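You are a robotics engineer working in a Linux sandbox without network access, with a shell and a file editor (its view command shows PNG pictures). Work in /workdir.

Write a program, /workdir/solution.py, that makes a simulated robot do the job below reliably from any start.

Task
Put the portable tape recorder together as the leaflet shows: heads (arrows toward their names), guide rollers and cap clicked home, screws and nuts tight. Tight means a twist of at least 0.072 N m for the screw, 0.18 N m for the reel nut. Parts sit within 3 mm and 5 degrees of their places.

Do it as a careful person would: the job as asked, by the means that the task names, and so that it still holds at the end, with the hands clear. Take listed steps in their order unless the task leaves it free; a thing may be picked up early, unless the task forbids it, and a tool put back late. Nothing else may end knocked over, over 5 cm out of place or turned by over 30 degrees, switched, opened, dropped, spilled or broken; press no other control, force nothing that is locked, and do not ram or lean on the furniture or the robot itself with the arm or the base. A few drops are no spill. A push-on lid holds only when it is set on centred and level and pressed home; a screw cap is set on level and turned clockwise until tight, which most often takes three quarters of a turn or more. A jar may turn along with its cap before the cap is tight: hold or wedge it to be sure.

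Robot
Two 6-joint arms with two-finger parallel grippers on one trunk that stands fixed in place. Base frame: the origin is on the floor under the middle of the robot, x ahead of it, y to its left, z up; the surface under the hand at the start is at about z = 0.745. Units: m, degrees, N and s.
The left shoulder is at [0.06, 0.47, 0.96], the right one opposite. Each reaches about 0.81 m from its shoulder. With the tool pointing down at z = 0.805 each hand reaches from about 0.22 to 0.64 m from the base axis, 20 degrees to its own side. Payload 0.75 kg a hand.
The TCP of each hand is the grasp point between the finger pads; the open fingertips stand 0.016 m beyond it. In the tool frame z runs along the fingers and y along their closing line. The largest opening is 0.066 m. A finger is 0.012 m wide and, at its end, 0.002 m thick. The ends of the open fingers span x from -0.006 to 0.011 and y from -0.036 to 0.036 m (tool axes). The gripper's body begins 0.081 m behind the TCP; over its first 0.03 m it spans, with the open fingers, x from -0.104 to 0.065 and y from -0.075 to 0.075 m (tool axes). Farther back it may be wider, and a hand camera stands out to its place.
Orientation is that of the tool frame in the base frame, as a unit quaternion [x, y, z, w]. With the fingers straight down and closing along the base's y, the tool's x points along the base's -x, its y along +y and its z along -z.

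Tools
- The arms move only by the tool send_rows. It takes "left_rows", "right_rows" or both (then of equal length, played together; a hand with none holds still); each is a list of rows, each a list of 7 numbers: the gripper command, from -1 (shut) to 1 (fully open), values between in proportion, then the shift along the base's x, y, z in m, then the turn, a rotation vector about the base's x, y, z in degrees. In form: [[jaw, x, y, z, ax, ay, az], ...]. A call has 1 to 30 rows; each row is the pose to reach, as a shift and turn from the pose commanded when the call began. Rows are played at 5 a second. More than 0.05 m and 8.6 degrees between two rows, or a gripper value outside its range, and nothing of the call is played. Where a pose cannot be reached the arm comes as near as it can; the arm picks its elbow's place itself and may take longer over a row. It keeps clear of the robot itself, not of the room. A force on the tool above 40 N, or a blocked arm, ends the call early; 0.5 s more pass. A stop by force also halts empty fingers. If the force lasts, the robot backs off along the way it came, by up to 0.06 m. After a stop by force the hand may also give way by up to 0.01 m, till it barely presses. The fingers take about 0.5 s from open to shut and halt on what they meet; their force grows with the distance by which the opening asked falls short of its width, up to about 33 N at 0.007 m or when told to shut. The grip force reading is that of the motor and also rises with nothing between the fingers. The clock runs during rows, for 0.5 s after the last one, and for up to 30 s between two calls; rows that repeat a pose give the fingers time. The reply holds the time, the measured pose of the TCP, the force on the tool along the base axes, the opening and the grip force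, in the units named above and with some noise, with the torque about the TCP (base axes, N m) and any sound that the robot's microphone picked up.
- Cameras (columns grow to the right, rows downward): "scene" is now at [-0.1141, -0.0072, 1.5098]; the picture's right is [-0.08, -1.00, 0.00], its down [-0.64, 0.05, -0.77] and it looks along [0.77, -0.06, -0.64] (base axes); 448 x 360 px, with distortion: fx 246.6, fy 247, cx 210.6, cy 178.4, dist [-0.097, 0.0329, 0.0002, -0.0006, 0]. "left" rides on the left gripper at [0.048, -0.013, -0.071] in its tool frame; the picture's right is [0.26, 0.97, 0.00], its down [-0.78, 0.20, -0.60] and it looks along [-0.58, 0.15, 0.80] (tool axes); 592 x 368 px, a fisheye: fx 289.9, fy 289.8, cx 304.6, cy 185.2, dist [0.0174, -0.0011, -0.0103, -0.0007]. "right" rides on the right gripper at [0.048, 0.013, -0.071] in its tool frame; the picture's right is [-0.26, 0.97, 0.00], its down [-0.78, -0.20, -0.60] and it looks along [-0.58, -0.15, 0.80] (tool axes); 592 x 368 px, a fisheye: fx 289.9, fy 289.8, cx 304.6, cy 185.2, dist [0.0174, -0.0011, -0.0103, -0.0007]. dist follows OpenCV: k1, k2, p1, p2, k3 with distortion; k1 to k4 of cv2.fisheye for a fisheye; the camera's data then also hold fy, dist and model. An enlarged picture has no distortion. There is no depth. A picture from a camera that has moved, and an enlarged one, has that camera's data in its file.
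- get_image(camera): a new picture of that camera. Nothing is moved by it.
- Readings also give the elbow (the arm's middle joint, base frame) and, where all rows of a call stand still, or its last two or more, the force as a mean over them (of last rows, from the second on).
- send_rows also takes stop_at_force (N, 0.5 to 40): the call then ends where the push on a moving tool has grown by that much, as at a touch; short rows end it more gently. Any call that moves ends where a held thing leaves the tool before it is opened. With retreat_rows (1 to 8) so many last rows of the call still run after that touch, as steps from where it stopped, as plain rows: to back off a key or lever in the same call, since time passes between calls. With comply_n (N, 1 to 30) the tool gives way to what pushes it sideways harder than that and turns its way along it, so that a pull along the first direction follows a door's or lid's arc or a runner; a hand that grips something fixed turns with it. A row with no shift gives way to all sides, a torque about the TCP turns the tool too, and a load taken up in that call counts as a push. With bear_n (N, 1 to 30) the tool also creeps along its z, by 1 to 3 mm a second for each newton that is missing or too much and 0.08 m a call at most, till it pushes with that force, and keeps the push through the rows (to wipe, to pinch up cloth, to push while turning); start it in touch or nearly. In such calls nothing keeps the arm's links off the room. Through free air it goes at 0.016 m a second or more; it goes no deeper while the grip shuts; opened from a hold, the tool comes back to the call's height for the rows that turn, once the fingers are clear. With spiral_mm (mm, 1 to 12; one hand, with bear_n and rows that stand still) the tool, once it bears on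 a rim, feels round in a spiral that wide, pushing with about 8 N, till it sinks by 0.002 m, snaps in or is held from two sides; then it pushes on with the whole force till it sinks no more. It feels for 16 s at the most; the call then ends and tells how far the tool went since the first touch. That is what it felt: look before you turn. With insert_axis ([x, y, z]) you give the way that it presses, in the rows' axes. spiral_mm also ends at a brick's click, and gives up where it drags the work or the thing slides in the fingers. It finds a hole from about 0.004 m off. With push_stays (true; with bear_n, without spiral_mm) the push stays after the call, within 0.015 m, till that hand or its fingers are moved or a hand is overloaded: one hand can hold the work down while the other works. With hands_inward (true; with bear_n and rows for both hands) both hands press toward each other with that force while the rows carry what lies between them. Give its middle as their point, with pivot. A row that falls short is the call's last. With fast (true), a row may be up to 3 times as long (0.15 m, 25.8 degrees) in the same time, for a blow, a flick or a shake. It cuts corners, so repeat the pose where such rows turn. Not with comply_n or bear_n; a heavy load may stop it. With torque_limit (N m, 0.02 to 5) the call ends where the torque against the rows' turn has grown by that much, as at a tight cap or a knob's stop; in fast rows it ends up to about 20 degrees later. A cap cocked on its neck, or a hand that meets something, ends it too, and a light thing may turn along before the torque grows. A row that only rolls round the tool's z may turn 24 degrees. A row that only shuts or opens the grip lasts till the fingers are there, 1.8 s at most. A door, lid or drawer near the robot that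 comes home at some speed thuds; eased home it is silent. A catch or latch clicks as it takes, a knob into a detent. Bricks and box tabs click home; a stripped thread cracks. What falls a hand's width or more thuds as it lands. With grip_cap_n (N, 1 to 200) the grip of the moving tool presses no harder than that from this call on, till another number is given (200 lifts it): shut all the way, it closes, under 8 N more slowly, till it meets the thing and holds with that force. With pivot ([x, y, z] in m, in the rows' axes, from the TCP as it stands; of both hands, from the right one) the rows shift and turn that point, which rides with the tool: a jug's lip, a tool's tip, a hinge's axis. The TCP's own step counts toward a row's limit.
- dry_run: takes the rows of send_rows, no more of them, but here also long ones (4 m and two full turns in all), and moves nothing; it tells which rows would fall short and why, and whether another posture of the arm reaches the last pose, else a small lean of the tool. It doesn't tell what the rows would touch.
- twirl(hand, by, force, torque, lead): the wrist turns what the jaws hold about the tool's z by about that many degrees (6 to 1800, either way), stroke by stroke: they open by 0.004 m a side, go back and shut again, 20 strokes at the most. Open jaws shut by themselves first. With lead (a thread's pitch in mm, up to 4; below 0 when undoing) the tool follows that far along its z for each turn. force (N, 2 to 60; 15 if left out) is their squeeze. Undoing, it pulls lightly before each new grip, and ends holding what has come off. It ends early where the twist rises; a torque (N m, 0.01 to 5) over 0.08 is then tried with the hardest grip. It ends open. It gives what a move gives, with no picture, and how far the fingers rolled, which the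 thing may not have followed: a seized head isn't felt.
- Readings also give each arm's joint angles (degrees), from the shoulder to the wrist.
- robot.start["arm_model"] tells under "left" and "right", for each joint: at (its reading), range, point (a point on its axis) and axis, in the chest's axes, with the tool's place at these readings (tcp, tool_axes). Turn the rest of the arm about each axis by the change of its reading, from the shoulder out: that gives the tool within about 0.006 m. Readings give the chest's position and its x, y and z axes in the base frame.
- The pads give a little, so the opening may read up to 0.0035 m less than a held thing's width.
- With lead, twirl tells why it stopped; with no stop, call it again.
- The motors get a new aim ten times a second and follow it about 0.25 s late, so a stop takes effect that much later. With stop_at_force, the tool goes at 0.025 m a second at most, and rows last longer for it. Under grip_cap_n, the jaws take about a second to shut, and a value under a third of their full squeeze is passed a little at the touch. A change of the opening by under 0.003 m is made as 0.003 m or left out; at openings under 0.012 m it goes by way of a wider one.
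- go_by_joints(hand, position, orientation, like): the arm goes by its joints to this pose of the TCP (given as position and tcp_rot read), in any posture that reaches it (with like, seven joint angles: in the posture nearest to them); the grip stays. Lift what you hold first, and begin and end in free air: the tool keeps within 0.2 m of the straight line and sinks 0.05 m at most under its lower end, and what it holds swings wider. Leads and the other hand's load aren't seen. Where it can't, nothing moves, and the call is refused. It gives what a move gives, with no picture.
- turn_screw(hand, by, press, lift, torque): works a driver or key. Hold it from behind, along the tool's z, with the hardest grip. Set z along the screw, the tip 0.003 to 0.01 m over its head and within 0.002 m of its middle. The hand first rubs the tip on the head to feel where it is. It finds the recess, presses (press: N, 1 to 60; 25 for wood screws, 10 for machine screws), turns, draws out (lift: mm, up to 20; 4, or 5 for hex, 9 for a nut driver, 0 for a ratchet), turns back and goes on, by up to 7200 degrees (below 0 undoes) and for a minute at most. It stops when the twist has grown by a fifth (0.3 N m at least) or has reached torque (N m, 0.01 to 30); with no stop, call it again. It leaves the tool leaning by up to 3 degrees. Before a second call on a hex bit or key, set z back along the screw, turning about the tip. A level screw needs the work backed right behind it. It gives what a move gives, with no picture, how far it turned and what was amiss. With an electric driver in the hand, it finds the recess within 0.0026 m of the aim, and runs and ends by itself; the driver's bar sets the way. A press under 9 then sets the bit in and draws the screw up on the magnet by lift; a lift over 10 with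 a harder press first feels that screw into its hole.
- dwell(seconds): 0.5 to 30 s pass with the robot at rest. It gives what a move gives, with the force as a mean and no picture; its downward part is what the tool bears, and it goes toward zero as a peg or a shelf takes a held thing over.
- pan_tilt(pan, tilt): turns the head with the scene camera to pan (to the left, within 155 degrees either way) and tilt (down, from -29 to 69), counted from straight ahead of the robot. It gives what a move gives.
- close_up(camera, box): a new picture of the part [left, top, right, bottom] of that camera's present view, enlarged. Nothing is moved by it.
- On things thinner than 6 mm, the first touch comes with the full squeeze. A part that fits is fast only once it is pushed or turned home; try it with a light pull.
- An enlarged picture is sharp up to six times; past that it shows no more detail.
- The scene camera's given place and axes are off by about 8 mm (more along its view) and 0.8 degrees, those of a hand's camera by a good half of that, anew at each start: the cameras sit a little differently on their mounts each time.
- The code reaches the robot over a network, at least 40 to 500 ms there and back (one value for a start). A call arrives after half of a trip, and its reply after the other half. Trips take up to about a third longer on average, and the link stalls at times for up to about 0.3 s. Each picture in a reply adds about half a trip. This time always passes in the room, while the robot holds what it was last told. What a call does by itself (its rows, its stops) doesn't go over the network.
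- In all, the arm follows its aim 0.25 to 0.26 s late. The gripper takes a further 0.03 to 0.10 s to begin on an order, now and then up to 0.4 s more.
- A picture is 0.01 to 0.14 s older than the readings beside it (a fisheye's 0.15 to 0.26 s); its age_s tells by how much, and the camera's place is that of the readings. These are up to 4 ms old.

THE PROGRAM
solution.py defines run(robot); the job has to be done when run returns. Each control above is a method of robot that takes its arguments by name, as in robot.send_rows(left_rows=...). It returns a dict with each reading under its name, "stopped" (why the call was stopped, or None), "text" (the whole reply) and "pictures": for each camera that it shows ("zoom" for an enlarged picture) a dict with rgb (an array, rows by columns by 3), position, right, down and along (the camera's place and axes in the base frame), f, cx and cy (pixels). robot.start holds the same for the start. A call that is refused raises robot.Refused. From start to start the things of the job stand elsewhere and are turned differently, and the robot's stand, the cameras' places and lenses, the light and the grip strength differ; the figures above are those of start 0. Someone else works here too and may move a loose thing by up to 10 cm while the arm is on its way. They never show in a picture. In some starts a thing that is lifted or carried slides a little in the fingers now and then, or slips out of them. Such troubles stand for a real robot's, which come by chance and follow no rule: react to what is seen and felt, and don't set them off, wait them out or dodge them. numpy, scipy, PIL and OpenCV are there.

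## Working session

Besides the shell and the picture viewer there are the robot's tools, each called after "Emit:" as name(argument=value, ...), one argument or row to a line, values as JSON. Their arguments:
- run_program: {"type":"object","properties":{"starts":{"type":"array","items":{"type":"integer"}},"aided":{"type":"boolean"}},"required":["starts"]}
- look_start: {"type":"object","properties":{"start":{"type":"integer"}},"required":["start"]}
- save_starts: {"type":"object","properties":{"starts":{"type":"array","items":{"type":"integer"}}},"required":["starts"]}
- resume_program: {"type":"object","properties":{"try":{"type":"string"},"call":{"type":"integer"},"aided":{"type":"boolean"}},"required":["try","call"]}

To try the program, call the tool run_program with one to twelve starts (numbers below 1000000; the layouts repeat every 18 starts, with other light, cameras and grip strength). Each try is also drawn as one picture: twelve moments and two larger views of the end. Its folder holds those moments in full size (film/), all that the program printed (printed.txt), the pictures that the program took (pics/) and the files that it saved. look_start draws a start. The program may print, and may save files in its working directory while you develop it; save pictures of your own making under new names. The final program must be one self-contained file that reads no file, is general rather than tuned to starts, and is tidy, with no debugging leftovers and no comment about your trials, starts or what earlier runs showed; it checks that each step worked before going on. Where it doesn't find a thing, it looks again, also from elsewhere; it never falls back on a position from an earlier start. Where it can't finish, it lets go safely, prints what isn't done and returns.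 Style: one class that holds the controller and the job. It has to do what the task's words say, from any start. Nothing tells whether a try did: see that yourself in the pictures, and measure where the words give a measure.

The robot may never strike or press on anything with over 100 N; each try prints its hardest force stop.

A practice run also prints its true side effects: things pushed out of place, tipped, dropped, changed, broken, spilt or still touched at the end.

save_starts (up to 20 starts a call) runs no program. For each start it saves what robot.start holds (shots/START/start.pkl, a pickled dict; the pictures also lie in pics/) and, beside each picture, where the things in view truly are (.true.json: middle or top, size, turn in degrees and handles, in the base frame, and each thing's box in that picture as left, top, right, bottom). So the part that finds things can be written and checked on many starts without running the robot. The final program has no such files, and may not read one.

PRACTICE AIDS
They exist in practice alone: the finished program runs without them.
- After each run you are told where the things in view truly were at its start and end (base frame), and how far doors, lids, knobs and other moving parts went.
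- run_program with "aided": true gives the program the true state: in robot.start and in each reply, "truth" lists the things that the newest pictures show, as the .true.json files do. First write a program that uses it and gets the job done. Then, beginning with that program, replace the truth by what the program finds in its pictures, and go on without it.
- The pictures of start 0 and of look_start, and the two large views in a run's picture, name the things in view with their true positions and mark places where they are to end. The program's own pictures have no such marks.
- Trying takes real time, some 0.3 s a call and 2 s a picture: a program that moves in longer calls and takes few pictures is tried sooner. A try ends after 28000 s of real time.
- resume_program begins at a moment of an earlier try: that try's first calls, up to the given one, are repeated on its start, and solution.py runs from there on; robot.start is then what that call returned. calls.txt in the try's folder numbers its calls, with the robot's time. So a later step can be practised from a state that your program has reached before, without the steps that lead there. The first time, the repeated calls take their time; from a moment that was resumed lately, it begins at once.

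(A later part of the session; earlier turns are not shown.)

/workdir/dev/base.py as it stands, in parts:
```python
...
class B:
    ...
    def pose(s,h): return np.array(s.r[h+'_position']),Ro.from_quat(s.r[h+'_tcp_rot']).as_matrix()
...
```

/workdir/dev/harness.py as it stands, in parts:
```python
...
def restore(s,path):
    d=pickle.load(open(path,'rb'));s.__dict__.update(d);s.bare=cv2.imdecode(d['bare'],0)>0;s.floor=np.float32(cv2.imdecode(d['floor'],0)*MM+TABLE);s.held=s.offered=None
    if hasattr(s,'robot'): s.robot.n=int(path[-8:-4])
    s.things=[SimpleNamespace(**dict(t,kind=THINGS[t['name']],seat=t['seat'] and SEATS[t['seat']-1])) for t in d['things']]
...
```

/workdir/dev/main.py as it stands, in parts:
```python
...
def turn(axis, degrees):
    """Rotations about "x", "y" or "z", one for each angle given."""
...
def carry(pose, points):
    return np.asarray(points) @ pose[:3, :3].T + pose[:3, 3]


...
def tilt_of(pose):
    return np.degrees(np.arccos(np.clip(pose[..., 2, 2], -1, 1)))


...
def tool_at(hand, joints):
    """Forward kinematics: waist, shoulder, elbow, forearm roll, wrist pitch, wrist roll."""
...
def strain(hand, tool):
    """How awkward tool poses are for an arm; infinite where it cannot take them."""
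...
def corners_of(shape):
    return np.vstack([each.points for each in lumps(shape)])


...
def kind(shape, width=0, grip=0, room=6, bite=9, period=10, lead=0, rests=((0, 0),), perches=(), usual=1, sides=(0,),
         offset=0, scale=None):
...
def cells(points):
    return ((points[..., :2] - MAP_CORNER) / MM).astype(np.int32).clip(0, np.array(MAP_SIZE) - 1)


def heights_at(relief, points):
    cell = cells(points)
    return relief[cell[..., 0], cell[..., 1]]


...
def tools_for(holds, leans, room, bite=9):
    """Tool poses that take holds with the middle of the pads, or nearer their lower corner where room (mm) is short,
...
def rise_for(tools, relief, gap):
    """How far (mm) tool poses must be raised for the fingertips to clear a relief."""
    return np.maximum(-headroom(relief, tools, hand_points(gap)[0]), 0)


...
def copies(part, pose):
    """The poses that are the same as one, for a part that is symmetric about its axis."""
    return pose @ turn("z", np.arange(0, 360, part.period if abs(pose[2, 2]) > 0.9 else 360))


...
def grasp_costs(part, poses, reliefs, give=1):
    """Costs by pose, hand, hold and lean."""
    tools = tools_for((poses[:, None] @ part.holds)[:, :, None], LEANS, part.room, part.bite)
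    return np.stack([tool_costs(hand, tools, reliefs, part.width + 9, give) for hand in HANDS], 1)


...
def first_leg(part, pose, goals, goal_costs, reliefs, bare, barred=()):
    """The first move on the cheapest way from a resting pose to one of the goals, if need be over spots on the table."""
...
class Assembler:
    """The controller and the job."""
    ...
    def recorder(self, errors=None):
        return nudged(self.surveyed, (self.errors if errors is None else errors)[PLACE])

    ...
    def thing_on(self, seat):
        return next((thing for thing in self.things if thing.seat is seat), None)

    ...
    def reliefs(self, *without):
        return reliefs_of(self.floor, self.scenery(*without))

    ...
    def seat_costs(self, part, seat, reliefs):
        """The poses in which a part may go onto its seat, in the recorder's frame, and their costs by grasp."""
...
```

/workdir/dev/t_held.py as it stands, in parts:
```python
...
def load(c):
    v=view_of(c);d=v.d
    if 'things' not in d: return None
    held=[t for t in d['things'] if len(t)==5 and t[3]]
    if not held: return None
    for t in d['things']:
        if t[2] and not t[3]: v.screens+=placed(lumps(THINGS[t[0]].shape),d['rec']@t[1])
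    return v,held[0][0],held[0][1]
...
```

```bash
cd /workdir/runs; ls 027_start91 | tr '\n' ' ' | cut -c1-1500; echo; grep -n -E "=====|MISHAP|STROKE|MEASURE|state at|TAKE|   in" 027_start91/log.txt | cut -c1-220 | tail -30; echo; grep -n -E "=====|MISHAP|SURVEY|state at|TAKE|   in|rest " 027_start80/log.txt | cut -c1-220 | head -40
```

```text
calls.pkl calls.txt film film.png log.txt pics printed.txt solution.py state0044.pkl state0118.pkl state0182.pkl state0202.pkl state0218.pkl v001.pkl v001_floor.png v001_head.jpg v002.pkl v002_left.jpg v003.pkl v003_left.jpg v004.pkl v004_left.jpg v005.pkl v005_right.jpg v006.pkl v006_right.jpg v007.pkl v007_right.jpg v008.pkl v008_right.jpg v009.pkl v009_right.jpg v010.pkl v010_right.jpg v011.pkl v011_right.jpg v012.pkl v012_right.jpg v013.pkl v013_right.jpg v014.pkl v014_left.jpg v015.pkl v015_left.jpg v016.pkl v016_left.jpg v017.pkl v017_left.jpg v018.pkl v018_left.jpg v019.pkl v019_floor.png v019_head.jpg v020.pkl v020_floor.png v020_head.jpg 

25:    82 ===== head cover 3 insert
26:    82 state at call 44
30:   104 TAKE head cover right lean -40 cost 1.28 rise 0.0 last True end [494.9  20.8 814.2] -86 0 tilts 40 40 cpu 35.12
60:   184   MEASURE head cover True 0.87 [ 0.7 -1.8  0.2] yaw 0.34 tilt 0.35 truth [(np.float64(0.5), -179.0, 2)]
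61:   184 ===== head cover 3 finish
62:   184 state at call 118
63:   184 ===== screw 5 insert
64:   184 state at call 118
65:   184 TAKE screw left lean 40 cost 1.01 rise 0.0 last True end [499.2 -42.9 833.1] -26 0 tilts 41 40 cpu 37.9
77:   226   MEASURE head cover True 0.73 [ 2.1  2.7 -1.5] yaw -0.09 tilt 3.65 truth [(np.float64(0.5), -179.0, 2)]
82:   231   MEASURE head cover True 0.6 [ 0.6 -0.3 -0. ] yaw 0.16 tilt 2.44 truth [(np.float64(0.5), -179.0, 2)]
93:   261   MEASURE screw True 0.53 [-0.   0.1  3.7] yaw -0.11 tilt 1.23 truth [(np.float64(4.5), 170.0, 0)]
94:   261 ===== screw 5 finish
95:   261 state at call 182
96:   261 MISHAP screw: the screw cannot be gripped on its place
97:   261    in ['run', 'advance', 'tighten', 'plan_stroke']
104:   268 ===== screw 5 finish
105:   268 state at call 202
106:   268 MISHAP screw: the screw cannot be gripped on its place
107:   268    in ['run', 'advance', 'tighten', 'plan_stroke']
113:   268 ===== screw 5 finish
114:   268 state at call 218
115:   268 MISHAP screw: the screw cannot be gripped on its place
116:   268    in ['run', 'advance', 'tighten', 'plan_stroke']

24:    93 SURVEY 19 rec [543.2  21.  814.3] -89.73 err [-0.   -0.02 -0.21 -0.79 -0.97  0.47] [ 0.1  0.2 -0.1 -1.2 -0.2  0.1] [ 5.3 -8.4 -0.2  0.  -0.1  0.3] cpu 39.53 MB 311
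25:    93 ===== erase head 0 insert
26:    93 state at call 39
27:    93 TAKE erase head left lean 135 cost 10.21 rise 0.0 last False end [400.  290.  763.4] 60 180 tilts 45 45 cpu 40.44
29:   125   rest erase head True 0.75 0.63 moved [ 1.3  2.5 -0.3] at [356.7 296.1 753.7] tilt 89.89
40:   155 TAKE erase head left lean -130 cost 5.67 rise 0.0 last False end [402.7 294.6 754. ] -120 90 tilts 50 40 cpu 42.83
42:   163   rest erase head True 0.62 0.62 moved [3.5 1.6 0.6] at [403.5 291.6 758.7] tilt 179.82
53:   201 TAKE erase head left lean -35 cost 1.79 rise 0.0 last True end [482.9  72.7 822.2] -90 0 tilts 55 35 cpu 44.47
55:   209   rest erase head True 0.67 0.85 moved [ 0.41 -0.06  0.61] at [400.4 289.9 754.6] tilt 90.04
88:   263 ===== erase head 0 finish
89:   263 state at call 139
90:   263 ===== record head 1 insert
91:   263 state at call 139
92:   263 TAKE record head left lean 85 cost 6.04 rise 0.0 last False end [372.7 214.6 754. ] -3 90 tilts 5 5 cpu 47.89
94:   272   rest record head True 0.82 0.45 moved [1.5 1.5 0.5] at [342.2 244.6 754.4] tilt 89.96
105:   304 TAKE record head right lean -40 cost 3.53 rise 0.0 last True end [482.6  38.9 822.1] -90 0 tilts 50 40 cpu 50.06
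107:   319   rest record head True 0.73 0.75 moved [-0.3  1.8  0.9] at [369.7 211.8 754.9] tilt 90.06
153:   408 ===== record head 1 finish
154:   408 state at call 237
155:   408 ===== playback head 2 insert
156:   408 state at call 237
158:   422   rest playback head True 0.76 0.68 moved [0.4 1.1 0.1] at [394.2 156.5 754.1] tilt 90.0
160:   427   rest playback head True 0.77 0.57 moved [ 0.04 -0.66 -0.08] at [394.2 155.8 754. ] tilt 89.99
161:   427 MISHAP playback head: there is no way to bring the playback head to its place
162:   427    in ['run', 'advance', 'insert', 'fetch']
168:   436 SURVEY 19 rec [542.7  21.5 814. ] -89.72 err [ 0.01 -0.07 -0.11 -0.78 -0.97  0.43] [ 0.2  0.2 -0.1 -1.3 -0.1  0.3] [ 4.8 -8.9 -0.5  0.  -0.1  0.3] cpu 73.76 MB 336
169:   436 ===== playback head 2 insert
170:   436 state at call 260
171:   436 TAKE playback head right lean -55 cost 5.11 rise 0.0 last True end [482.8   5.2 822. ] -90 0 tilts 35 55 cpu 74.69
173:   468   rest playback head True 0.82 0.82 moved [1.  1.1 0.9] at [393.9 157.1 755. ] tilt 89.94
208:   539 ===== playback head 2 finish
209:   539 state at call 318
210:   539 ===== head cover 3 insert
211:   539 state at call 318
213:   554   rest head cover True 0.81 0.79 moved [ 0.25  0.77 -0.4 ] at [375.4 -50.6 761.6] tilt 0.16
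215:   554 TAKE head cover left lean 25 cost 0.26 rise 0.0 last True end [482.1  38.9 813.9] -90 0 tilts 25 25 cpu 77.97
217:   568   rest head cover True 0.62 0.71 moved [ 0.2 -1.9 -0.7] at [375.6 -52.5 760.9] tilt 1.08
```

```bash
cd /workdir/dev; cat src/b_shapes.py
```

```text
# ---------------------------------------------------------------- shapes
# A shape is a list of pieces. A piece has edges to look for (rows of two ends, the normals of the two faces that meet
# there, and whether the edge is sharp), or it is a convex lump that hides things, or a painted patch.

def piece(points, edges=np.zeros((0, 13)), planes=None, paint=None, facing=None):
    return [SimpleNamespace(points=points, edges=edges, planes=planes, paint=paint, facing=facing)]


def disc(radius, x=0, y=0, corners=24):
    angle = np.arange(corners) * 2 * np.pi / corners
    return np.c_[x + radius * np.cos(angle), y + radius * np.sin(angle)]


def oblong(x0, x1, y0, y1):
    return np.array([[x0, y0], [x1, y0], [x1, y1], [x0, y1]], float)


def level(outline, z):
    return np.c_[outline, np.full(len(outline), float(z))] * MM


def lump(points, paint=None):
    return piece(points, planes=np.unique(ConvexHull(points).equations.round(6), axis=0), paint=paint)


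def core(radius, z0, z1, paint=None, x=0, y=0):
    """The inside of a turned body: it hides and is painted, but has no edges of its own."""
    ring = disc(radius - 0.1, x, y, 32 if radius > 20 else 16)
    return lump(np.vstack([level(ring, z0), level(ring, z1)]), paint)


def mark(outline, z, paint=None):
    """A closed line on a face that looks up."""
    ring = level(outline, z)
    up = np.tile((0., 0., 1.), (len(ring), 1))
    return piece(ring, np.c_[ring, np.roll(ring, -1, 0), up, up, up[:, 2]], paint=paint, facing=up[0])


def loft(low, high, paint=None, rims=(True, True), creases=True):
    """The convex body between two level rings of corners that run anticlockwise."""
    next_low, next_high, one = np.roll(low, -1, 0), np.roll(high, -1, 0), np.ones((len(low), 1))
    side = unit(np.cross(next_low - low, high - low))
    before = np.roll(side, 1, 0)
    edges = [np.c_[low, high, side, before, creases & ((side * before).sum(1) < 0.8)]]
    if rims[0]:
        edges.append(np.c_[low, next_low, side, one * (0, 0, -1), one * creases])
    if rims[1]:
        edges.append(np.c_[high, next_high, side, one * (0, 0, 1), one * creases])
    body = lump(np.vstack([low, high]), paint)
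    body[0].edges = np.vstack(edges)
    return body


def prism(outline, z0, z1, paint=None, **options):
    return loft(level(outline, z0), level(outline, z1), paint, **options)


def lathe(profile, x=0, y=0):
    """The edges of a turned surface. Its profile (radius, z) has the material on its left; its ends are not edges."""
    profile = np.array(profile, float)
    corners = int(np.clip(12 * np.sqrt(profile[:, 0].max()), 20, 96))
    angle, one = (np.arange(corners) + 0.5) * 2 * np.pi / corners, np.ones((corners, 1))
    steps = unit(np.diff(profile, axis=0))
    faces = [np.c_[dz * np.cos(angle), dz * np.sin(angle), -dr * one] for dr, dz in steps]
    rings = [level(disc(radius, x, y, corners), z) for radius, z in profile]
    edges = [np.c_[rings[i], np.roll(rings[i], -1, 0), faces[i - 1], faces[i], one] for i in range(1, len(steps))]
    edges += [np.c_[rings[i], rings[i + 1], faces[i], np.roll(faces[i], 1, 0), 0 * one]
              for i in range(len(steps)) if steps[i, 1] > 0.1]
    return piece(np.vstack(rings), np.vstack(edges))


def placed(shape, pose):
    axes, moved = pose[:3, :3], []
    for old in shape:
        edges, planes = old.edges, old.planes
        edges = np.c_[carry(pose, edges[:, :3]), carry(pose, edges[:, 3:6]),
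                      edges[:, 6:9] @ axes.T, edges[:, 9:12] @ axes.T, edges[:, 12]]
        if planes is not None:
            normals = planes[:, :3] @ axes.T
            planes = np.c_[normals, planes[:, 3] - normals @ pose[:3, 3]]
        moved += piece(carry(pose, old.points), edges, planes, old.paint, None if old.facing is None else axes @ old.facing)
    return moved


def lumps(shape):
    return [each for each in shape if each.planes is not None]


def corners_of(shape):
    return np.vstack([each.points for each in lumps(shape)])


def barrel(radius, z0, z1):
    return [(0, z0), (radius - 0.8, z0), (radius, z0 + 0.8), (radius, z1 - 0.8), (radius - 0.8, z1)]


def bore(radius, top):
    return [(radius + 0.8, top), (radius, top - 0.8), (radius, top - 5)]


def pin(radius, z0, z1, x, y):
    return (lathe([(radius, z0), (radius, z1 - 1), (radius - 1, z1), (0, z1)], x, y)
            + core(radius, z0, z1 - 0.9, None, x, y))


def head_shape(paint):
    half = np.array([(1.5, -8.8), (4, -8.5), (6.4, -7.6), (8.3, -6), (9, -3.3), (9, 8.8)])
    plan = np.r_[half, half[::-1] * (-1, 1)]
    body = prism(plan, 0.5, 18.4, paint) + mark(0.94 * plan, 19) + prism(oblong(-2, 2, -9.2, -8), 5.5, 13.5)
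    peg = lathe([(0, -7.8), (2, -7.8), (4, -5.9), (3.8, 0)]) + core(3.87, -6.2, 0, "white") + core(2, -7.7, -6, "white")
    return body + peg + mark([(0, -7.1), (5.2, 2), (-5.2, 2)], 19.2, "red")


def cover_shape():
    holes = mark(disc(3.15, -64), 34) + mark(disc(3.15, 64), 34)
    walls = prism(oblong(-75, -72, -16.5, 16.5), 0, 34, "dark") + prism(oblong(72, 75, -16.5, 16.5), 0, 34, "dark")
    for wall in walls:
        wall.edges = wall.edges[np.minimum(wall.edges[:, 2], wall.edges[:, 5]) < 30 * MM]
    top = prism(oblong(-75, 75, -16.5, 16.5), 31, 34, "slate", rims=(False, True))
    back = prism(oblong(-75, 75, 14, 16.5), 0, 31, "dark", rims=(True, False))
    return top + walls + back + holes


def reel_shape():
    shape = lathe([(9, 11)] + bore(4.3, 11)) + core(63.5, 9.8, 10.1, "steel") + core(22, 0.1, 10)
    for z in (1.3, 11):
        shape += lathe([(55, z - 1.3), (63.5, z - 1.3), (63.5, z), (55, z)])
    outer, inner = np.radians(np.linspace(15.75, 104.25, 12)), np.radians(np.linspace(91.5, 28.5, 8))
    window = mark(np.r_[np.c_[np.cos(outer), np.sin(outer)] * 55, np.c_[np.cos(inner), np.sin(inner)] * 21.2], 11, "gap")
    return shape + [each for angle in (0, 120, 240) for each in placed(window, turn("z", angle))]


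def guide_shape():
    profile = barrel(12.5, 0, 18)
    profile[3:3] = [(12.5, 2.1), (10.4, 2.8), (10.4, 15.2), (12.5, 15.9)]
    return (lathe(profile + bore(3.2, 18))
            + core(12.5, 0.9, 2, "white") + core(10.4, 1, 17, "white") + core(12.5, 16, 17.1, "white"))


def screw_shape():
    return (lathe([(0, 0), (1.65, 0), (2.5, 0.85), (2.5, 15), (4.5, 15), (4.5, 19.5), (4, 20), (0, 20)])
            + core(2.5, 0.3, 15, "steel") + core(4.5, 15, 19.6, "steel"))


def pinch_roller_shape():
    return (lathe(barrel(14, 2, 14) + [(8.3, 14), (7.5, 13.2)]) + lathe(barrel(7.5, 13, 16)[2:] + bore(3.3, 16))
            + core(14, 2.5, 13.3, "dark") + core(7.5, 0, 15.1) + mark(disc(7.5), 15.2, "gold") + mark(disc(3.3), 15.2, "dark"))


def recorder_shape():
    """In the recorder's frame: the middle of the deck, x to the right and y to the back."""
    shape = mark(oblong(-148, 148, -103, 103), 0, "deck")
    shape += lump(np.vstack([level(oblong(-150, 150, -105, 105), z) for z in (-69.5, -2.5)]
                            + [level(oblong(-148, 148, -103, 103), 0)]), "dark")
    shape += lump(np.vstack([level(oblong(-50, 115, -117, -105), z) for z in (-46, -22)]))
    shape += prism(oblong(-89, 53, -73, -47), 0, 8, "dark")
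    for side in (-1, 1):
        shape += lathe([(3.9, 0), (3.9, 23.5), (0, 23.5)], 72 * side, 42) + core(3.9, 0, 23.4, None, 72 * side, 42)
        shape += pin(2.6, 23.5, 36.5, 72 * side, 42) + pin(2.92, 0, 17.3, 126 * side, -50)
        shape += mark(disc(2.87, 140.4 * side, 95), 0) + mark(disc(2.87, 140.4 * side, -95), 0)
    shape += pin(2.92, 0, 22, 85, -57) + pin(2.92, 0, 24, 85, -81)
    for x in (-52, -18, 16):
        shape += mark(disc(4.07, x, -60), 8)
    for x in (-82, 46):
        shape += lathe([(6.5, 8), (6.5, 30.7), (0, 30.7)], x, -60) + core(6.5, 8, 30.6, None, x, -60)
        shape += mark(disc(2.45, x, -60), 30.7)
    shape += lump(np.vstack([level(oblong(-70, 34, -93, -81), z) for z in (-1, 0.05)]))
    for x0, x1 in ((-69, -35), (-35, -1.4), (-1.4, 33)):
        shape += mark(oblong(x0, x1, -91.6, -82.1), 0)
    return shape


def finger_rings(gap, side, z, margin=0.0):
    """A finger's cross-section (mm) at a height z of the tool frame; its tip is at z = 16."""
    back = 16 - z
    inner, outer = gap / 2 + 0.094 * back - margin, gap / 2 + 1.57 + 0.443 * back + margin
    return oblong(-2.08 - 0.358 * back - margin, 7.9 + 0.19 * back + margin, *sorted((side * inner, side * outer)))


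def fingers_shape(gap, length=38, margin=0.0):
    return [each for side in (-1, 1) for each in loft(
        level(finger_rings(gap, side, 16 - length, margin), 16 - length),
        level(finger_rings(gap, side, 16, margin), 16 + margin), rims=(False, True), creases=False)]


def hand_points(gap):
    """Points all over the hand in the tool frame: those near the fingertips, and the rest."""
    def rim(ring, z, count):
        return np.vstack([level(np.linspace(a, b, count, endpoint=False), z) for a, b in zip(ring, np.roll(ring, -1, 0))])

    tips = [rim(finger_rings(gap, side, z), z, 2 + (z < 10)) for side in (-1, 1) for z in (16, 12, 8, 3, -3, -10)]
    rest = [rim(finger_rings(gap, side, z), z, 3) for side in (-1, 1) for z in (-20, -32, -44, -56)]
    rest += [rim(oblong(-20, 20, -75, 75), z, 8) for z in (-81, -100)]
    rest += [rim(oblong(46, 65, -22, 22), z, 3) for z in (-73, -92)]
    rest += [rim(oblong(x - 10, x, -22, 22), z, 3) for x, z in ((-95, -96), (-75, -104), (-55, -113), (-104, -117))]
    rest += [rim(oblong(-32, 32, -32, 32), z, 2) for z in (-130, -170, -210)]
    return np.vstack(tips), np.vstack(rest)


# ---------------------------------------------------------------- parts
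# A part's frame lies on its axis, with z up as it is fitted. The fingers take it across `width` at the height `grip`
# and may reach `room` past that. It leads with its end at `lead`, and is the same after a turn by `period`.

def kind(shape, width=0, grip=0, room=6, bite=9, period=10, lead=0, rests=((0, 0),), perches=(), usual=1, sides=(0,),
         offset=0, scale=None):
    corners = corners_of(shape)
    middle = np.array([0, 0, (corners[:, 2].min() + corners[:, 2].max()) / 2])

    def lying(tilt, side):
        pose = turn("y", tilt) @ turn("z", side) @ frame(origin=-middle)
        return frame(origin=(0, 0, -carry(pose, corners)[:, 2].min())) @ pose

    radius = np.linalg.norm(corners - middle, axis=1).max()
    holds = np.array([turn("z", side) @ shift(0, offset, grip) @ turn("z", flip) for side in sides for flip in (0, 180)])
    return SimpleNamespace(shape=shape, width=width, room=room, bite=bite, period=period, lead=lead, holds=holds,
                           rests=[lying(*each) for each in rests], perches=[lying(*each) for each in perches], usual=usual,
                           middle=middle, radius=radius, scale=scale or radius / MM)


UPRIGHT, LYING, INVERTED = (0, 0), (90, 0), (180, 0)
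HEAD = dict(width=18, grip=8.5, room=7, bite=2, period=360, lead=-8, rests=(LYING, (90, 180), (90, -90), INVERTED),
            perches=((90, 90), (116, 0), (116, 180)), usual=2, sides=(0, 90))
KINDS = {
    "erase head": kind(head_shape("dark"), **HEAD),
    "record head": kind(head_shape("silver"), **HEAD),
    "playback head": kind(head_shape("gold"), **HEAD),
    "head cover": kind(cover_shape(), 33, 32, period=360, scale=35),
    "screw": kind(screw_shape(), 9, 17.5, 3.3, rests=((81, 0),), perches=(INVERTED,), scale=7),
    "capstan sleeve": kind(lathe(barrel(7, 0, 20) + bore(3.3, 20)) + core(7, 0.5, 19.1, "gold")
                           + mark(disc(3.3), 19.2, "dark"), 14, 14, perches=(LYING,)),
    "pinch roller": kind(pinch_roller_shape(), 28, 9, perches=(LYING,)),
    "roller cap": kind(lathe(barrel(9, 0, 12) + [(0, 12)]) + core(9, 0.5, 11.3, "blue"), 18, 8, perches=(LYING, INVERTED)),
    "guide roller": kind(guide_shape(), 25, 14, 7, perches=(LYING,)),
    "reel table": kind(lathe(barrel(27, 0, 14) + bore(4.3, 14)) + core(27, 0.5, 13.1, "dark"), 54, 9, 7),
    "empty reel": kind(reel_shape(), 8.5, 9, 7, period=120, sides=(-30,), offset=59.25),
    "reel nut": kind(lathe([(0, 5), (13.1, 5), (13.1, 15)] + bore(3.3, 15)) + core(13.1, 5, 14.8, "red")
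                     + core(7, 0, 5, "red"), 26.5, 10.5, 7, perches=(LYING, INVERTED)),
}
CLUTTER = {
    "block": kind(prism(oblong(-100, 100, -18, 18), 0, 10, "gold"), period=180, scale=35),
    "screwdriver": kind(placed(lathe([(3, -115), (3, -10), (12, -10), (16, 50), (15, 85), (0, 90)]) + core(3, -115, -10, "steel")
                               + core(14, -10, 15, "red") + core(16, 15, 75, "dark") + core(15, 75, 90, "red"), turn("y", 90)),
                        period=360, scale=30),
}
THINGS = {**KINDS, **CLUTTER}
RECORDER = kind(recorder_shape(), period=360, scale=120)
DECK_TOP = prism(oblong(-148, 148, -103, 103), -1, 0)


def seat(name, x, y, z, mouth, rest=0, task="set", pitch=0, through=None):
    """A part's place in the recorder's frame, the height at which it meets its pin or hole, and how far above its
    place it stops until it is pressed or screwed home."""
    return SimpleNamespace(name=name, pose=shift(x, y, z), clear=mouth - z - KINDS[name].lead, rest=rest, task=task, pitch=pitch,
                           through=through)


LEAFLET = [
    [seat(name, x, -60, 8, 8, 6.5, "click") for name, x in (("erase head", -52), ("record head", -18), ("playback head", 16))],
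    [seat("head cover", -18, -60, 0, 31)],
    [seat("screw", x, -60, 19, 34, 5, "screw", 0.8, "head cover") for x in (-82, 46)],
    [seat("capstan sleeve", 85, -57, 0, 22), seat("pinch roller", 85, -81, 0, 24), seat("roller cap", 85, -81, 16, 24, 4, "click")],
    [seat("guide roller", x, -50, 0, 17.3, 5, "click") for x in (-126, 126)],
    [seat("reel table", x, 42, 0, 36.5) for x in (-72, 72)],
    [seat("empty reel", x, 42, 14, 36.5) for x in (-72, 72)],
    [seat("reel nut", x, 42, 25, 36.5, 5.5, "screw", 1) for x in (-72, 72)],
]
SEATS = [each for step in LEAFLET for each in step]
```

```bash
cd /workdir/dev; cat > t_91.py <<'E'
from harness import *
s=main.Assembler.__new__(main.Assembler);restore(s,'/workdir/runs/027_start91/state0182.pkl')
th=s.thing_on(SEATS[5]);cov=s.thing_on(SEATS[3]);print(cov.pose.round(4),s.recorder().round(4))
rel=s.reliefs(th);pose=s.recorder()@SEATS[5].pose
part=th.kind
tools=tools_for(((pose@turn('z',np.arange(0,360,10)))[:,None]@part.holds)[:,:,None],LEANS,part.room,part.bite)
flat=tools.reshape(-1,4,4);ok=(180-tilt_of(flat))<60
r=rise_for(flat[ok],rel[0],18);print(r.min(),np.percentile(r,[10,50,90]))
print((heights_at(rel[0],pose[:3,3][None])-pose[2,3])*1e3)
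for h in HANDS: print(h,np.isfinite(strain(h,flat[ok])).sum())
E
python3 t_91.py
cat > t_80.py <<'E'
from harness import *
for n in (237,260):
    s=main.Assembler.__new__(main.Assembler);restore(s,'/workdir/runs/027_start80/state%04d.pkl'%n)
    th=next(t for t in s.things if t.name=='playback head');print(th.pose.round(3),(carry(th.pose,th.kind.middle)*1e3).round(1))
    rel=s.reliefs(th);goals,costs=s.seat_costs(th.kind,SEATS[2],rel)
    give=min(np.ptp(carry(th.pose,corners_of(th.kind.shape))[:, 2]) / MM / 2 - 1, 9)
    sc=grasp_costs(th.kind,copies(th.kind,th.pose),rel,give)
    print('start',np.isfinite(sc).sum(),sc.min((0,3)).round(1),'goal',costs.min((0,3)).round(1))
    print([(t.name,(t.pose[:3,3]*1e3).round()) for t in s.things if not t.seat and np.linalg.norm(t.pose[:2,3]-th.pose[:2,3])<.09])
    c=cells(th.pose[:3,3]);print(((rel[0][c[0]-40:c[0]+41:5,c[1]-40:c[1]+41:5]-TABLE)*1e3).round().astype(int))
    print(first_leg(th.kind,th.pose,s.recorder()@goals,costs,rel,s.bare).cost)
E
python3 t_80.py
```

```text
[[ 1.   -0.   -0.   -0.02]
 [ 0.    1.   -0.04 -0.06]
 [ 0.    0.04  1.   -0.  ]
 [ 0.    0.    0.    1.  ]] [[ 0.07  1.    0.    0.56]
 [-1.    0.07  0.    0.01]
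 [ 0.   -0.    1.    0.81]
 [ 0.    0.    0.    1.  ]]
1.4758109 [1.48 1.49 1.5 ]
[15.69]
left 220
right 552
[[-0.   -0.98 -0.18  0.4 ]
 [ 0.    0.18 -0.98  0.16]
 [ 1.   -0.    0.    0.75]
 [ 0.    0.    0.    1.  ]] [393.7 155.4 754. ]
start 0 [[inf inf inf inf]
 [inf inf inf inf]] goal [[1.8 0.4 2.1 0.8]
 [0.4 1.8 2.3 0.8]]
[('playback head', array([395., 161., 754.])), ('capstan sleeve', array([371.,  85., 744.]))]
[[0 0 0 0 0 0 0 0 0 0 0 0 0 0 0 0 0]
 [0 0 0 0 0 0 0 0 0 0 0 0 0 0 0 0 0]
 [0 0 0 0 0 0 0 0 0 0 0 0 0 0 0 0 0]
 [0 0 0 0 0 0 0 0 0 0 0 0 0 0 0 0 0]
 [0 0 0 0 0 0 0 0 0 0 0 0 0 0 0 0 0]
 [0 0 0 0 0 0 0 0 0 0 0 0 0 0 0 0 0]
 [0 0 0 0 0 0 0 0 0 0 0 0 0 0 0 0 0]
 [0 0 0 0 0 0 0 0 0 0 0 0 0 0 0 0 0]
 [0 0 0 0 0 0 0 0 0 0 0 0 0 0 0 0 0]
 [0 0 0 0 0 0 0 0 0 0 0 0 0 0 0 0 0]
 [0 0 0 0 0 0 0 0 0 0 0 0 0 0 0 0 0]
 [0 0 0 0 0 0 0 0 0 0 0 0 0 0 0 0 0]
 [0 0 0 0 0 0 0 0 0 0 0 0 0 0 0 0 0]
 [0 0 0 0 0 0 0 0 0 0 0 0 0 0 0 0 0]
 [0 0 0 0 0 0 0 0 0 0 0 0 0 0 0 0 0]
 [0 0 0 0 0 0 0 0 0 0 0 0 0 0 0 0 0]
 [0 0 0 0 0 0 0 0 0 0 0 0 0 0 0 0 0]]
inf
[[-0.   -0.99 -0.17  0.39]
 [ 0.    0.17 -0.99  0.16]
 [ 1.   -0.    0.    0.75]
 [ 0.    0.    0.    1.  ]] [392.9 156.  754.1]
start 3 [[1.7 1.4 inf inf]
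 [3.1 inf inf inf]] goal [[1.8 0.4 2.1 0.8]
 [0.4 1.8 2.3 0.8]]
[('playback head', array([394., 161., 754.])), ('capstan sleeve', array([370.,  85., 744.]))]
[[0 0 0 0 0 0 0 0 0 0 0 0 0 0 0 0 0]
 [0 0 0 0 0 0 0 0 0 0 0 0 0 0 0 0 0]
 [0 0 0 0 0 0 0 0 0 0 0 0 0 0 0 0 0]
 [0 0 0 0 0 0 0 0 0 0 0 0 0 0 0 0 0]
 [0 0 0 0 0 0 0 0 0 0 0 0 0 0 0 0 0]
 [0 0 0 0 0 0 0 0 0 0 0 0 0 0 0 0 0]
 [0 0 0 0 0 0 0 0 0 0 0 0 0 0 0 0 0]
 [0 0 0 0 0 0 0 0 0 0 0 0 0 0 0 0 0]
 [0 0 0 0 0 0 0 0 0 0 0 0 0 0 0 0 0]
 [0 0 0 0 0 0 0 0 0 0 0 0 0 0 0 0 0]
 [0 0 0 0 0 0 0 0 0 0 0 0 0 0 0 0 0]
 [0 0 0 0 0 0 0 0 0 0 0 0 0 0 0 0 0]
 [0 0 0 0 0 0 0 0 0 0 0 0 0 0 0 0 0]
 [0 0 0 0 0 0 0 0 0 0 0 0 0 0 0 0 0]
 [0 0 0 0 0 0 0 0 0 0 0 0 0 0 0 0 0]
 [0 0 0 0 0 0 0 0 0 0 0 0 0 0 0 0 0]
 [0 0 0 0 0 0 0 0 0 0 0 0 0 0 0 0 0]]
5.109164879651736
```

```bash
cd /workdir/runs; grep -h -B3 -A3 REFUSED 027_start99/log.txt | cut -c1-260; sed -n '/STROKE/,$p' 027_start99/log.txt | grep -v "look\|  rec" | cut -c1-170 | head -120
```

```text
    63 look left -> v004
    63   fingers True 0.92 181 [-0.  0. -0. -0. -0. -0.]
    63   rec True 0.84 398 [ 0.1  0.1  0.3  0.1 -0.4  0.1]
    66   REFUSED go_by_joints it found no way there; nothing moved
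    78 look right -> v005
    78   fingers True 0.94 186 [-3.2 -0.  -6.1 -0.1 -0.7  0.2]
    78   rec True 0.83 389 [-4.1  3.8  3.5  0.7  1.5 -1. ]
   296 STROKE right -130 cost 1.97 tilt 24.97
   308   MEASURE screw True 0.69 [-0.1 -0.   3.8] yaw 0.33 tilt 0.32 truth [(np.float64(4.5), -12.0, 0)]
   310   settle 1 calls, miss [0.6 0.3 0.6] of 0.8 Fz -0.4
   313   settle 2 calls, miss [0.1 0.3 0.5] of 0.7 Fz 1.3
   314   grip 0 -> 7.8 32.6
   319     wind 0.072 0.106 lag [ 0.45 -0.23 -0.5   0.12  0.36  0.27] gap 7.8 h 3.52 F [-1. -1.  2.]
   324     creep True 1 -3.1 -0.1 -1.5 | [-4.7 -1.1 20.5] 154.9 F [-7. -4. -0.]
   330     wind 0.099 0.056 lag [ 0.3 -0.1 -1.3  0.2  0.6  0.4] gap 7.8 h 3.23 F [-4. -7.  3.]
   334     creep True 0 -0.7 -0.4 -1.2 | [-3.5 -1.4 20.4] 155.0 F [-8. -4.  2.]
   339     wind 0.089 0.026 lag [ 0.32 -0.48 -0.56 -0.24 -0.3   0.7 ] gap 7.8 h 2.94 F [-6. -8.  2.]
   344     creep True 1 1.6 1.0 2.2 | [-4.2 -0.3 21.5] 154.8 F [2. 1. 2.]
   349     wind 0.098 0.054 lag [ 0.24 -0.16 -0.91  0.15  0.3   0.32] gap 7.8 h 2.65 F [-5. -7.  3.]
   355   MEASURE screw True 0.69 [-0.1 -0.1  2.9] yaw -0.14 tilt 0.89 truth [(np.float64(2.5), -169.0, 0)]
   355     creep True 0 0.5 0.3 -0.9 | [-4.1 -0.1 20.4] 155.2 F [-2. -2.  3.]
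   361     wind 0.068 0.007 lag [ 0.25 -0.21 -0.78  0.24  0.42  0.48] gap 7.8 h 2.59 F [-4. -4.  4.]
   365     creep True 0 -0.4 -0.4 -0.5 | [-3.6 -1.1 20.5] 155.0 F [-5. -3.  1.]
   370     wind 0.094 0.052 lag [ 0.3  -0.14 -0.99  0.09  0.45  0.48] gap 7.8 h 2.3 F [-4. -6.  3.]
   375     creep True 1 -1.4 -1.0 -0.3 | [-3.8 -0.6 20.3] 154.9 F [-8. -4.  2.]
   380     wind 0.091 0.070 lag [ 0.3  0.1 -1.5  0.1  0.5  0.4] gap 7.8 h 2.01 F [-7. -7.  3.]
   386     creep False 2 1.1 -0.9 -0.2 | [-3.3 -0.3 20.6] 154.8 F [-7. -4.  2.]
   391     wind 0.113 0.095 lag [ 0.4  0.1 -1.4  0.2  0.5  0.2] gap 7.8 h 1.72 F [-4. -7.  4.]
   397   MEASURE screw True 0.64 [-0.1 -0.   1.6] yaw -0.15 tilt 0.71 truth [(np.float64(1.5), 38.0, 0)]
   400     creep False 2 0.6 1.6 1.3 | [-4.9 -0.8 20.3] 154.9 F [4. 2. 3.]
   405     wind 0.114 0.092 lag [ 0.4  0.2 -1.4  0.2  0.9  0.4] gap 7.8 h 1.36 F [-4. -6.  4.]
   410     creep True 0 -0.1 0.8 0.6 | [-4.7 -0.7 20.4] 155.0 F [-3. -1.  3.]
   415     wind 0.115 0.070 lag [ 0.3  0.4 -1.6  0.2  1.2  0.4] gap 7.8 h 1.07 F [-3. -4.  4.]
   420     creep True 1 -0.3 -1.3 0.8 | [-3.  -0.7 20.3] 154.9 F [-8. -5.  4.]
   426     wind 0.085 0.025 lag [ 0.3  0.3 -1.1 -0.   0.2  0.7] gap 7.7 h 0.78 F [-8. -8.  7.]
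   432     creep False 2 0.8 1.3 1.1 | [-3.7 -0.8 20.4] 154.9 F [-2. -1.  4.]
   437     wind 0.041 -0.011 lag [ 0.3  0.4 -1.4  0.2  0.8  0.2] gap 7.8 h 0.49 F [-4. -5.  5.]
   443   MEASURE screw True 0.71 [-0.2 -0.   0.4] yaw -0.17 tilt 1.37 truth [(np.float64(0.5), -121.0, 0)]
   443     creep True 0 -0.7 -0.1 0.9 | [-3.9 -1.4 20.3] 154.8 F [-5. -4.  5.]
   449     wind 0.098 0.073 lag [ 0.3  0.4 -1.2  0.1  0.5  0.6] gap 7.8 h 0.08 F [-6. -5.  6.]
   456     creep False 2 -0.3 1.0 0.9 | [-3.2  1.3 20.3] 154.8 F [-1. -1.  5.]
   460   !! stopped in row 8 (right hand): the held thing left the tool; the commanded pose is now the measured one ['follow', 'g', 'tighten', 'advance', 'g']
   460     wind -0.029 -0.038 lag [-0.11 -0.97 -0.64  0.05 -0.12 -0.1 ] gap 0.0 h 0.0 F [-0.  1.  2.]
   465     creep True 0 -0.1 0.5 0.9 | [-4.4 -0.8 20.2] 154.9 F [-4. -2.  5.]
   470     wind 0.098 0.045 lag [ 0.14  0.18 -0.37  0.11 -0.22  0.63] gap 7.7 h 0.0 F [-6. -5.  7.]
   477     creep False 2 1.3 0.2 1.1 | [-4.   0.9 20.3] 154.7 F [6. 3. 7.]
   482     wind 0.082 0.057 lag [ 0.21  0.37 -0.53 -0.05  0.17  0.51] gap 7.7 h 0.0 F [-5. -5.  8.]
   487   MEASURE screw True 0.83 [-0.1 -0.1 -0.4] yaw -0.01 tilt 0.37 truth [(np.float64(-0.5), 137.0, 0)]
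   489     creep True 1 0.8 0.6 1.0 | [-4.4  0.1 20.3] 154.7 F [-2. -0.  7.]
   494     wind 0.142 0.106 lag [-0.05  0.34 -0.64  0.51  0.11  0.38] gap 7.5 h -0.39 F [-6. -6.  9.]
   501     creep False 2 -3.8 4.2 0.9 | [-8.3 -3.3 20.1] 154.8 F [-3.  0.  5.]
   506     wind 0.054 0.007 lag [ 0.08  0.19 -0.24  0.03 -0.29  0.68] gap 7.3 h -0.39 F [-6. -7.  9.]
   513     creep False 2 -3.6 4.2 0.9 | [-8.3 -3.9 20.1] 154.8 F [-8. -1.  7.]
   518     wind 0.094 0.057 lag [-0.   0.6 -1.1  0.4  0.5  0.3] gap 7.3 h -0.39 F [-7. -6.  9.]
   524     creep False 2 -3.3 3.8 1.0 | [-8.  -3.2 20.1] 154.8 F [-2.  2.  9.]
   529     wind 0.075 0.014 lag [ 0.04  0.41 -0.65  0.13  0.07  0.16] gap 7.3 h -0.39 F [-6. -6.  9.]
   535   MEASURE screw True 0.73 [-0.  -0.  -0.8] yaw 0.16 tilt 0.73 truth [(np.float64(-0.5), 23.0, 0)]
   539     creep False 2 -3.4 4.2 0.8 | [-8.2 -3.7 20.1] 154.8 F [-4.  0.  5.]
   544     wind 0.101 0.051 lag [ 0.06  0.24 -0.34  0.14 -0.15  0.55] gap 7.3 h -0.85 F [-6. -6.  8.]
   550     creep False 2 -3.4 3.6 0.5 | [-7.7 -3.3 19.9] 154.8 F [-6. -1.  6.]
   555     wind 0.129 0.095 lag [ 0.11  0.29 -0.46  0.02 -0.08  0.6 ] gap 7.3 h -0.85 F [-6. -6.  8.]
   562     creep False 2 -3.4 4.9 0.8 | [-9.  -3.6 20. ] 154.7 F [-3.  3.  7.]
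   567   !! stopped in row 11 (right hand): the held thing left the tool; the commanded pose is now the measured one ['follow', 'g', 'tighten', 'advance', 'g']
   567     wind -0.030 -0.035 lag [-0.  -1.  -0.2 -0.4  0.   0.2] gap 0.0 h -0.85 F [1. 1. 1.]
   573     creep False 2 -3.3 4.1 0.9 | [-8.2 -3.5 20.1] 154.9 F [-6. -1.  6.]
   578     wind 0.141 0.088 lag [-0.01  0.41 -0.74  0.47  0.19  0.39] gap 7.5 h -0.85 F [-6. -7.  8.]
   580   grip 18 -> 18.4 0.0
   583   MEASURE screw True 0.68 [ 0.  -0.  -0.3] yaw 0.1 tilt 0.53 truth [(np.float64(-0.5), 20.0, 0)]
   589 END 2 done; mishaps 0 cpu 50.54 MB 291
```

```bash
cd /workdir/dev; cat > t_99.py <<'E'
from harness import *
C=pickle.load(open('/workdir/runs/027_start99/calls.pkl','rb'))
for c in C:
    if 440<c['t']<530:
        d=tool_at('right',c['q'])@TIP
        print('%4.0f'%c['t'],c['n'],c['caller'][:2],'lag',np.degrees(c['aim']-c['q']).round(2),'q',np.degrees(c['q']).round(1),c['lead'].astype(int),np.round(c['F']),(d[:3,3]*1e3).round(1))
E
python3 t_99.py | cut -c1-230
```

```text
 442 12 ['follow', 'g'] lag [-0.14 -0.04 -0.78 -0.1   0.01  0.13] q [ 31.   46.6  57.4  25.2  69.5 -79.5] [0 1 1 1 0 0] [-5. -2.  4.] [512.2 -98.3 854.5]
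 443 1 ['look', 'g'] lag [-0.14 -0.05 -0.77 -0.12  0.02  0.19] q [ 31.   46.7  57.4  25.2  69.5 -79.5] [0 1 1 1 0 0] [-5. -4.  5.] [512.2 -98.3 854.5]
 449 18 ['follow', 'g'] lag [ 0.31  0.39 -1.17  0.08  0.51  0.62] q [ 47.2  46.4  57.8 -25.7  68.8  81.4] [1 1 0 0 1 1] [-6. -5.  6.] [ 518.3 -103.5  855.6]
 453 12 ['follow', 'g'] lag [-0.31 -0.11 -0.42  0.17 -0.24 -0.22] q [ 31.2  47.1  56.5  24.7  70.  -79.1] [0 1 1 1 0 0] [-6. -3.  5.] [512.6 -97.2 854.5]
 455 1 ['nudge', 'creep'] lag [-0.13 -0.19 -0.15  0.13 -0.25 -0.12] q [ 30.9  47.2  56.3  24.8  70.  -79.3] [0 1 1 1 0 0] [-1. -2.  9.] [515.  -98.9 854.5]
 456 1 ['nudge', 'creep'] lag [-0.05 -0.22 -0.05  0.24  0.14 -0.24] q [ 30.8  47.2  56.3  25.1  70.1 -79.3] [0 1 1 1 1 0] [-1. -1.  5.] [514.9 -98.8 854.5]
 460 18 ['follow', 'g'] lag [ 11.56  11.09 -19.94 -38.09  25.7  109.91] q [ 35.7  35.7  76.9  12.7  43.4 -28.2] [1 1 0 0 1 1] [-0.  1.  2.] [519.5 -99.3 860.7]
 465 12 ['follow', 'g'] lag [-0.32 -0.07 -0.37  0.05 -0.3  -0.26] q [ 31.   47.   56.8  25.1  69.9 -79.4] [0 1 1 1 0 0] [-4. -2.  5.] [512.8 -97.7 854.5]
 470 18 ['follow', 'g'] lag [ 0.14  0.18 -0.37  0.11 -0.22  0.63] q [ 47.2  46.6  57.4 -25.6  69.3  81. ] [1 1 0 0 1 1] [-6. -5.  7.] [ 518.2 -103.6  855.5]
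 474 12 ['follow', 'g'] lag [-0.23 -0.12 -0.1  -0.07 -0.33 -0.44] q [ 30.9  47.1  56.6  25.1  69.8 -79.3] [0 1 1 1 0 0] [-2. -2.  4.] [514.2 -98.  854.7]
 475 1 ['nudge', 'creep'] lag [-0.23 -0.1   0.04  0.02  0.04 -0.23] q [ 30.9  47.1  56.6  25.1  69.7 -79.6] [0 1 1 1 1 0] [2. 1. 7.] [514.5 -97.9 854.6]
 477 1 ['nudge', 'creep'] lag [-0.2  -0.11  0.03 -0.    0.39 -0.19] q [ 30.9  47.1  56.6  25.2  69.7 -79.6] [0 1 1 1 1 0] [6. 3. 7.] [514.5 -98.  854.6]
 482 18 ['follow', 'g'] lag [ 0.21  0.37 -0.53 -0.05  0.17  0.51] q [ 47.2  46.4  57.8 -25.5  68.8  81. ] [1 1 0 0 1 1] [-5. -5.  8.] [ 517.8 -103.2  855.7]
 486 12 ['follow', 'g'] lag [-0.29  0.03 -0.21 -0.04 -0.33 -0.26] q [ 31.1  46.8  57.   25.   69.8 -79.6] [0 1 1 1 0 0] [-4. -2.  6.] [512.3 -97.9 854.5]
 487 1 ['look', 'g'] lag [-0.19 -0.03 -0.14 -0.3  -0.07 -0.23] q [ 31.   46.9  56.9  25.2  69.5 -79.7] [0 1 1 1 0 0] [-2. -1.  8.] [513.7 -97.5 854.7]
 489 1 ['nudge', 'creep'] lag [-0.18 -0.04 -0.15 -0.59  0.32 -0.01] q [ 31.   46.9  56.9  25.3  69.6 -79.7] [0 1 1 0 1 1] [-2. -0.  7.] [513.7 -97.6 854.6]
 494 18 ['follow', 'g'] lag [-0.05  0.34 -0.64  0.51  0.11  0.38] q [ 47.4  46.4  57.9 -26.1  68.9  81.1] [1 1 0 0 1 1] [-6. -6.  9.] [ 517.1 -102.7  855.7]
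 499 12 ['follow', 'g'] lag [-0.8   0.22 -0.57 -0.1   0.02 -0.46] q [ 31.6  46.7  57.3  25.   69.5 -79.4] [0 1 1 1 0 0] [-4. -1.  7.] [509.1 -93.9 854.6]
 500 1 ['nudge', 'creep'] lag [-1.19  0.03 -0.28 -0.32 -0.35 -0.16] q [ 31.5  46.9  57.   25.2  69.8 -79.5] [0 1 1 1 0 1] [-9. -3.  7.] [509.1 -94.  854.5]
 501 1 ['nudge', 'creep'] lag [-1.6  -0.1  -0.05 -0.61 -0.47 -0.15] q [ 31.5  47.   56.8  25.2  69.8 -79.5] [0 1 1 0 0 1] [-3.  0.  5.] [509.9 -93.9 854.5]
 506 18 ['follow', 'g'] lag [ 0.08  0.19 -0.24  0.03 -0.29  0.68] q [ 47.3  46.6  57.5 -25.6  69.3  80.8] [1 1 0 0 1 1] [-6. -7.  9.] [ 516.9 -102.9  855.6]
 510 12 ['follow', 'g'] lag [-0.68  0.07 -0.38 -0.38 -0.17 -0.18] q [ 31.5  46.8  57.1  25.3  69.6 -79.7] [0 1 1 1 0 0] [-4. -1.  7.] [509.3 -93.9 854.6]
 512 1 ['nudge', 'creep'] lag [-1.14 -0.05 -0.16 -0.62 -0.39  0.03] q [ 31.5  46.9  56.9  25.2  69.8 -79.7] [0 1 1 0 0 1] [-8. -2.  7.] [509.4 -93.9 854.4]
 513 1 ['nudge', 'creep'] lag [-1.58 -0.1  -0.07 -0.7  -0.54  0.12] q [ 31.5  47.   56.8  25.2  70.  -79.7] [0 1 1 0 0 1] [-8. -1.  7.] [509.3 -94.  854.4]
 518 18 ['follow', 'g'] lag [-0.03  0.57 -1.07  0.44  0.48  0.29] q [ 47.4  46.2  58.3 -26.   68.5  81.2] [1 1 0 0 1 1] [-7. -6.  9.] [ 516.7 -102.8  855.6]
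 522 12 ['follow', 'g'] lag [-0.61  0.01 -0.24 -0.45 -0.32 -0.1 ] q [ 31.4  46.9  57.   25.4  69.8 -79.8] [0 1 1 1 0 0] [-5. -2.  6.] [509.6 -94.3 854.7]
 523 1 ['nudge', 'creep'] lag [-1.04 -0.02 -0.23 -0.7  -0.31  0.08] q [ 31.4  46.9  57.   25.3  69.7 -79.7] [0 1 1 0 0 1] [-8. -3.  7.] [509.7 -94.2 854.4]
 524 1 ['nudge', 'creep'] lag [-1.45 -0.06 -0.15 -0.73 -0.32  0.11] q [ 31.4  46.9  56.9  25.3  69.8 -79.7] [0 1 1 0 0 1] [-2.  2.  9.] [510.  -94.3 854.4]
 529 18 ['follow', 'g'] lag [ 0.04  0.41 -0.65  0.13  0.07  0.16] q [ 47.3  46.3  57.9 -25.7  69.   81.3] [1 1 0 0 1 1] [-6. -6.  9.] [ 516.6 -102.8  855.7]
```

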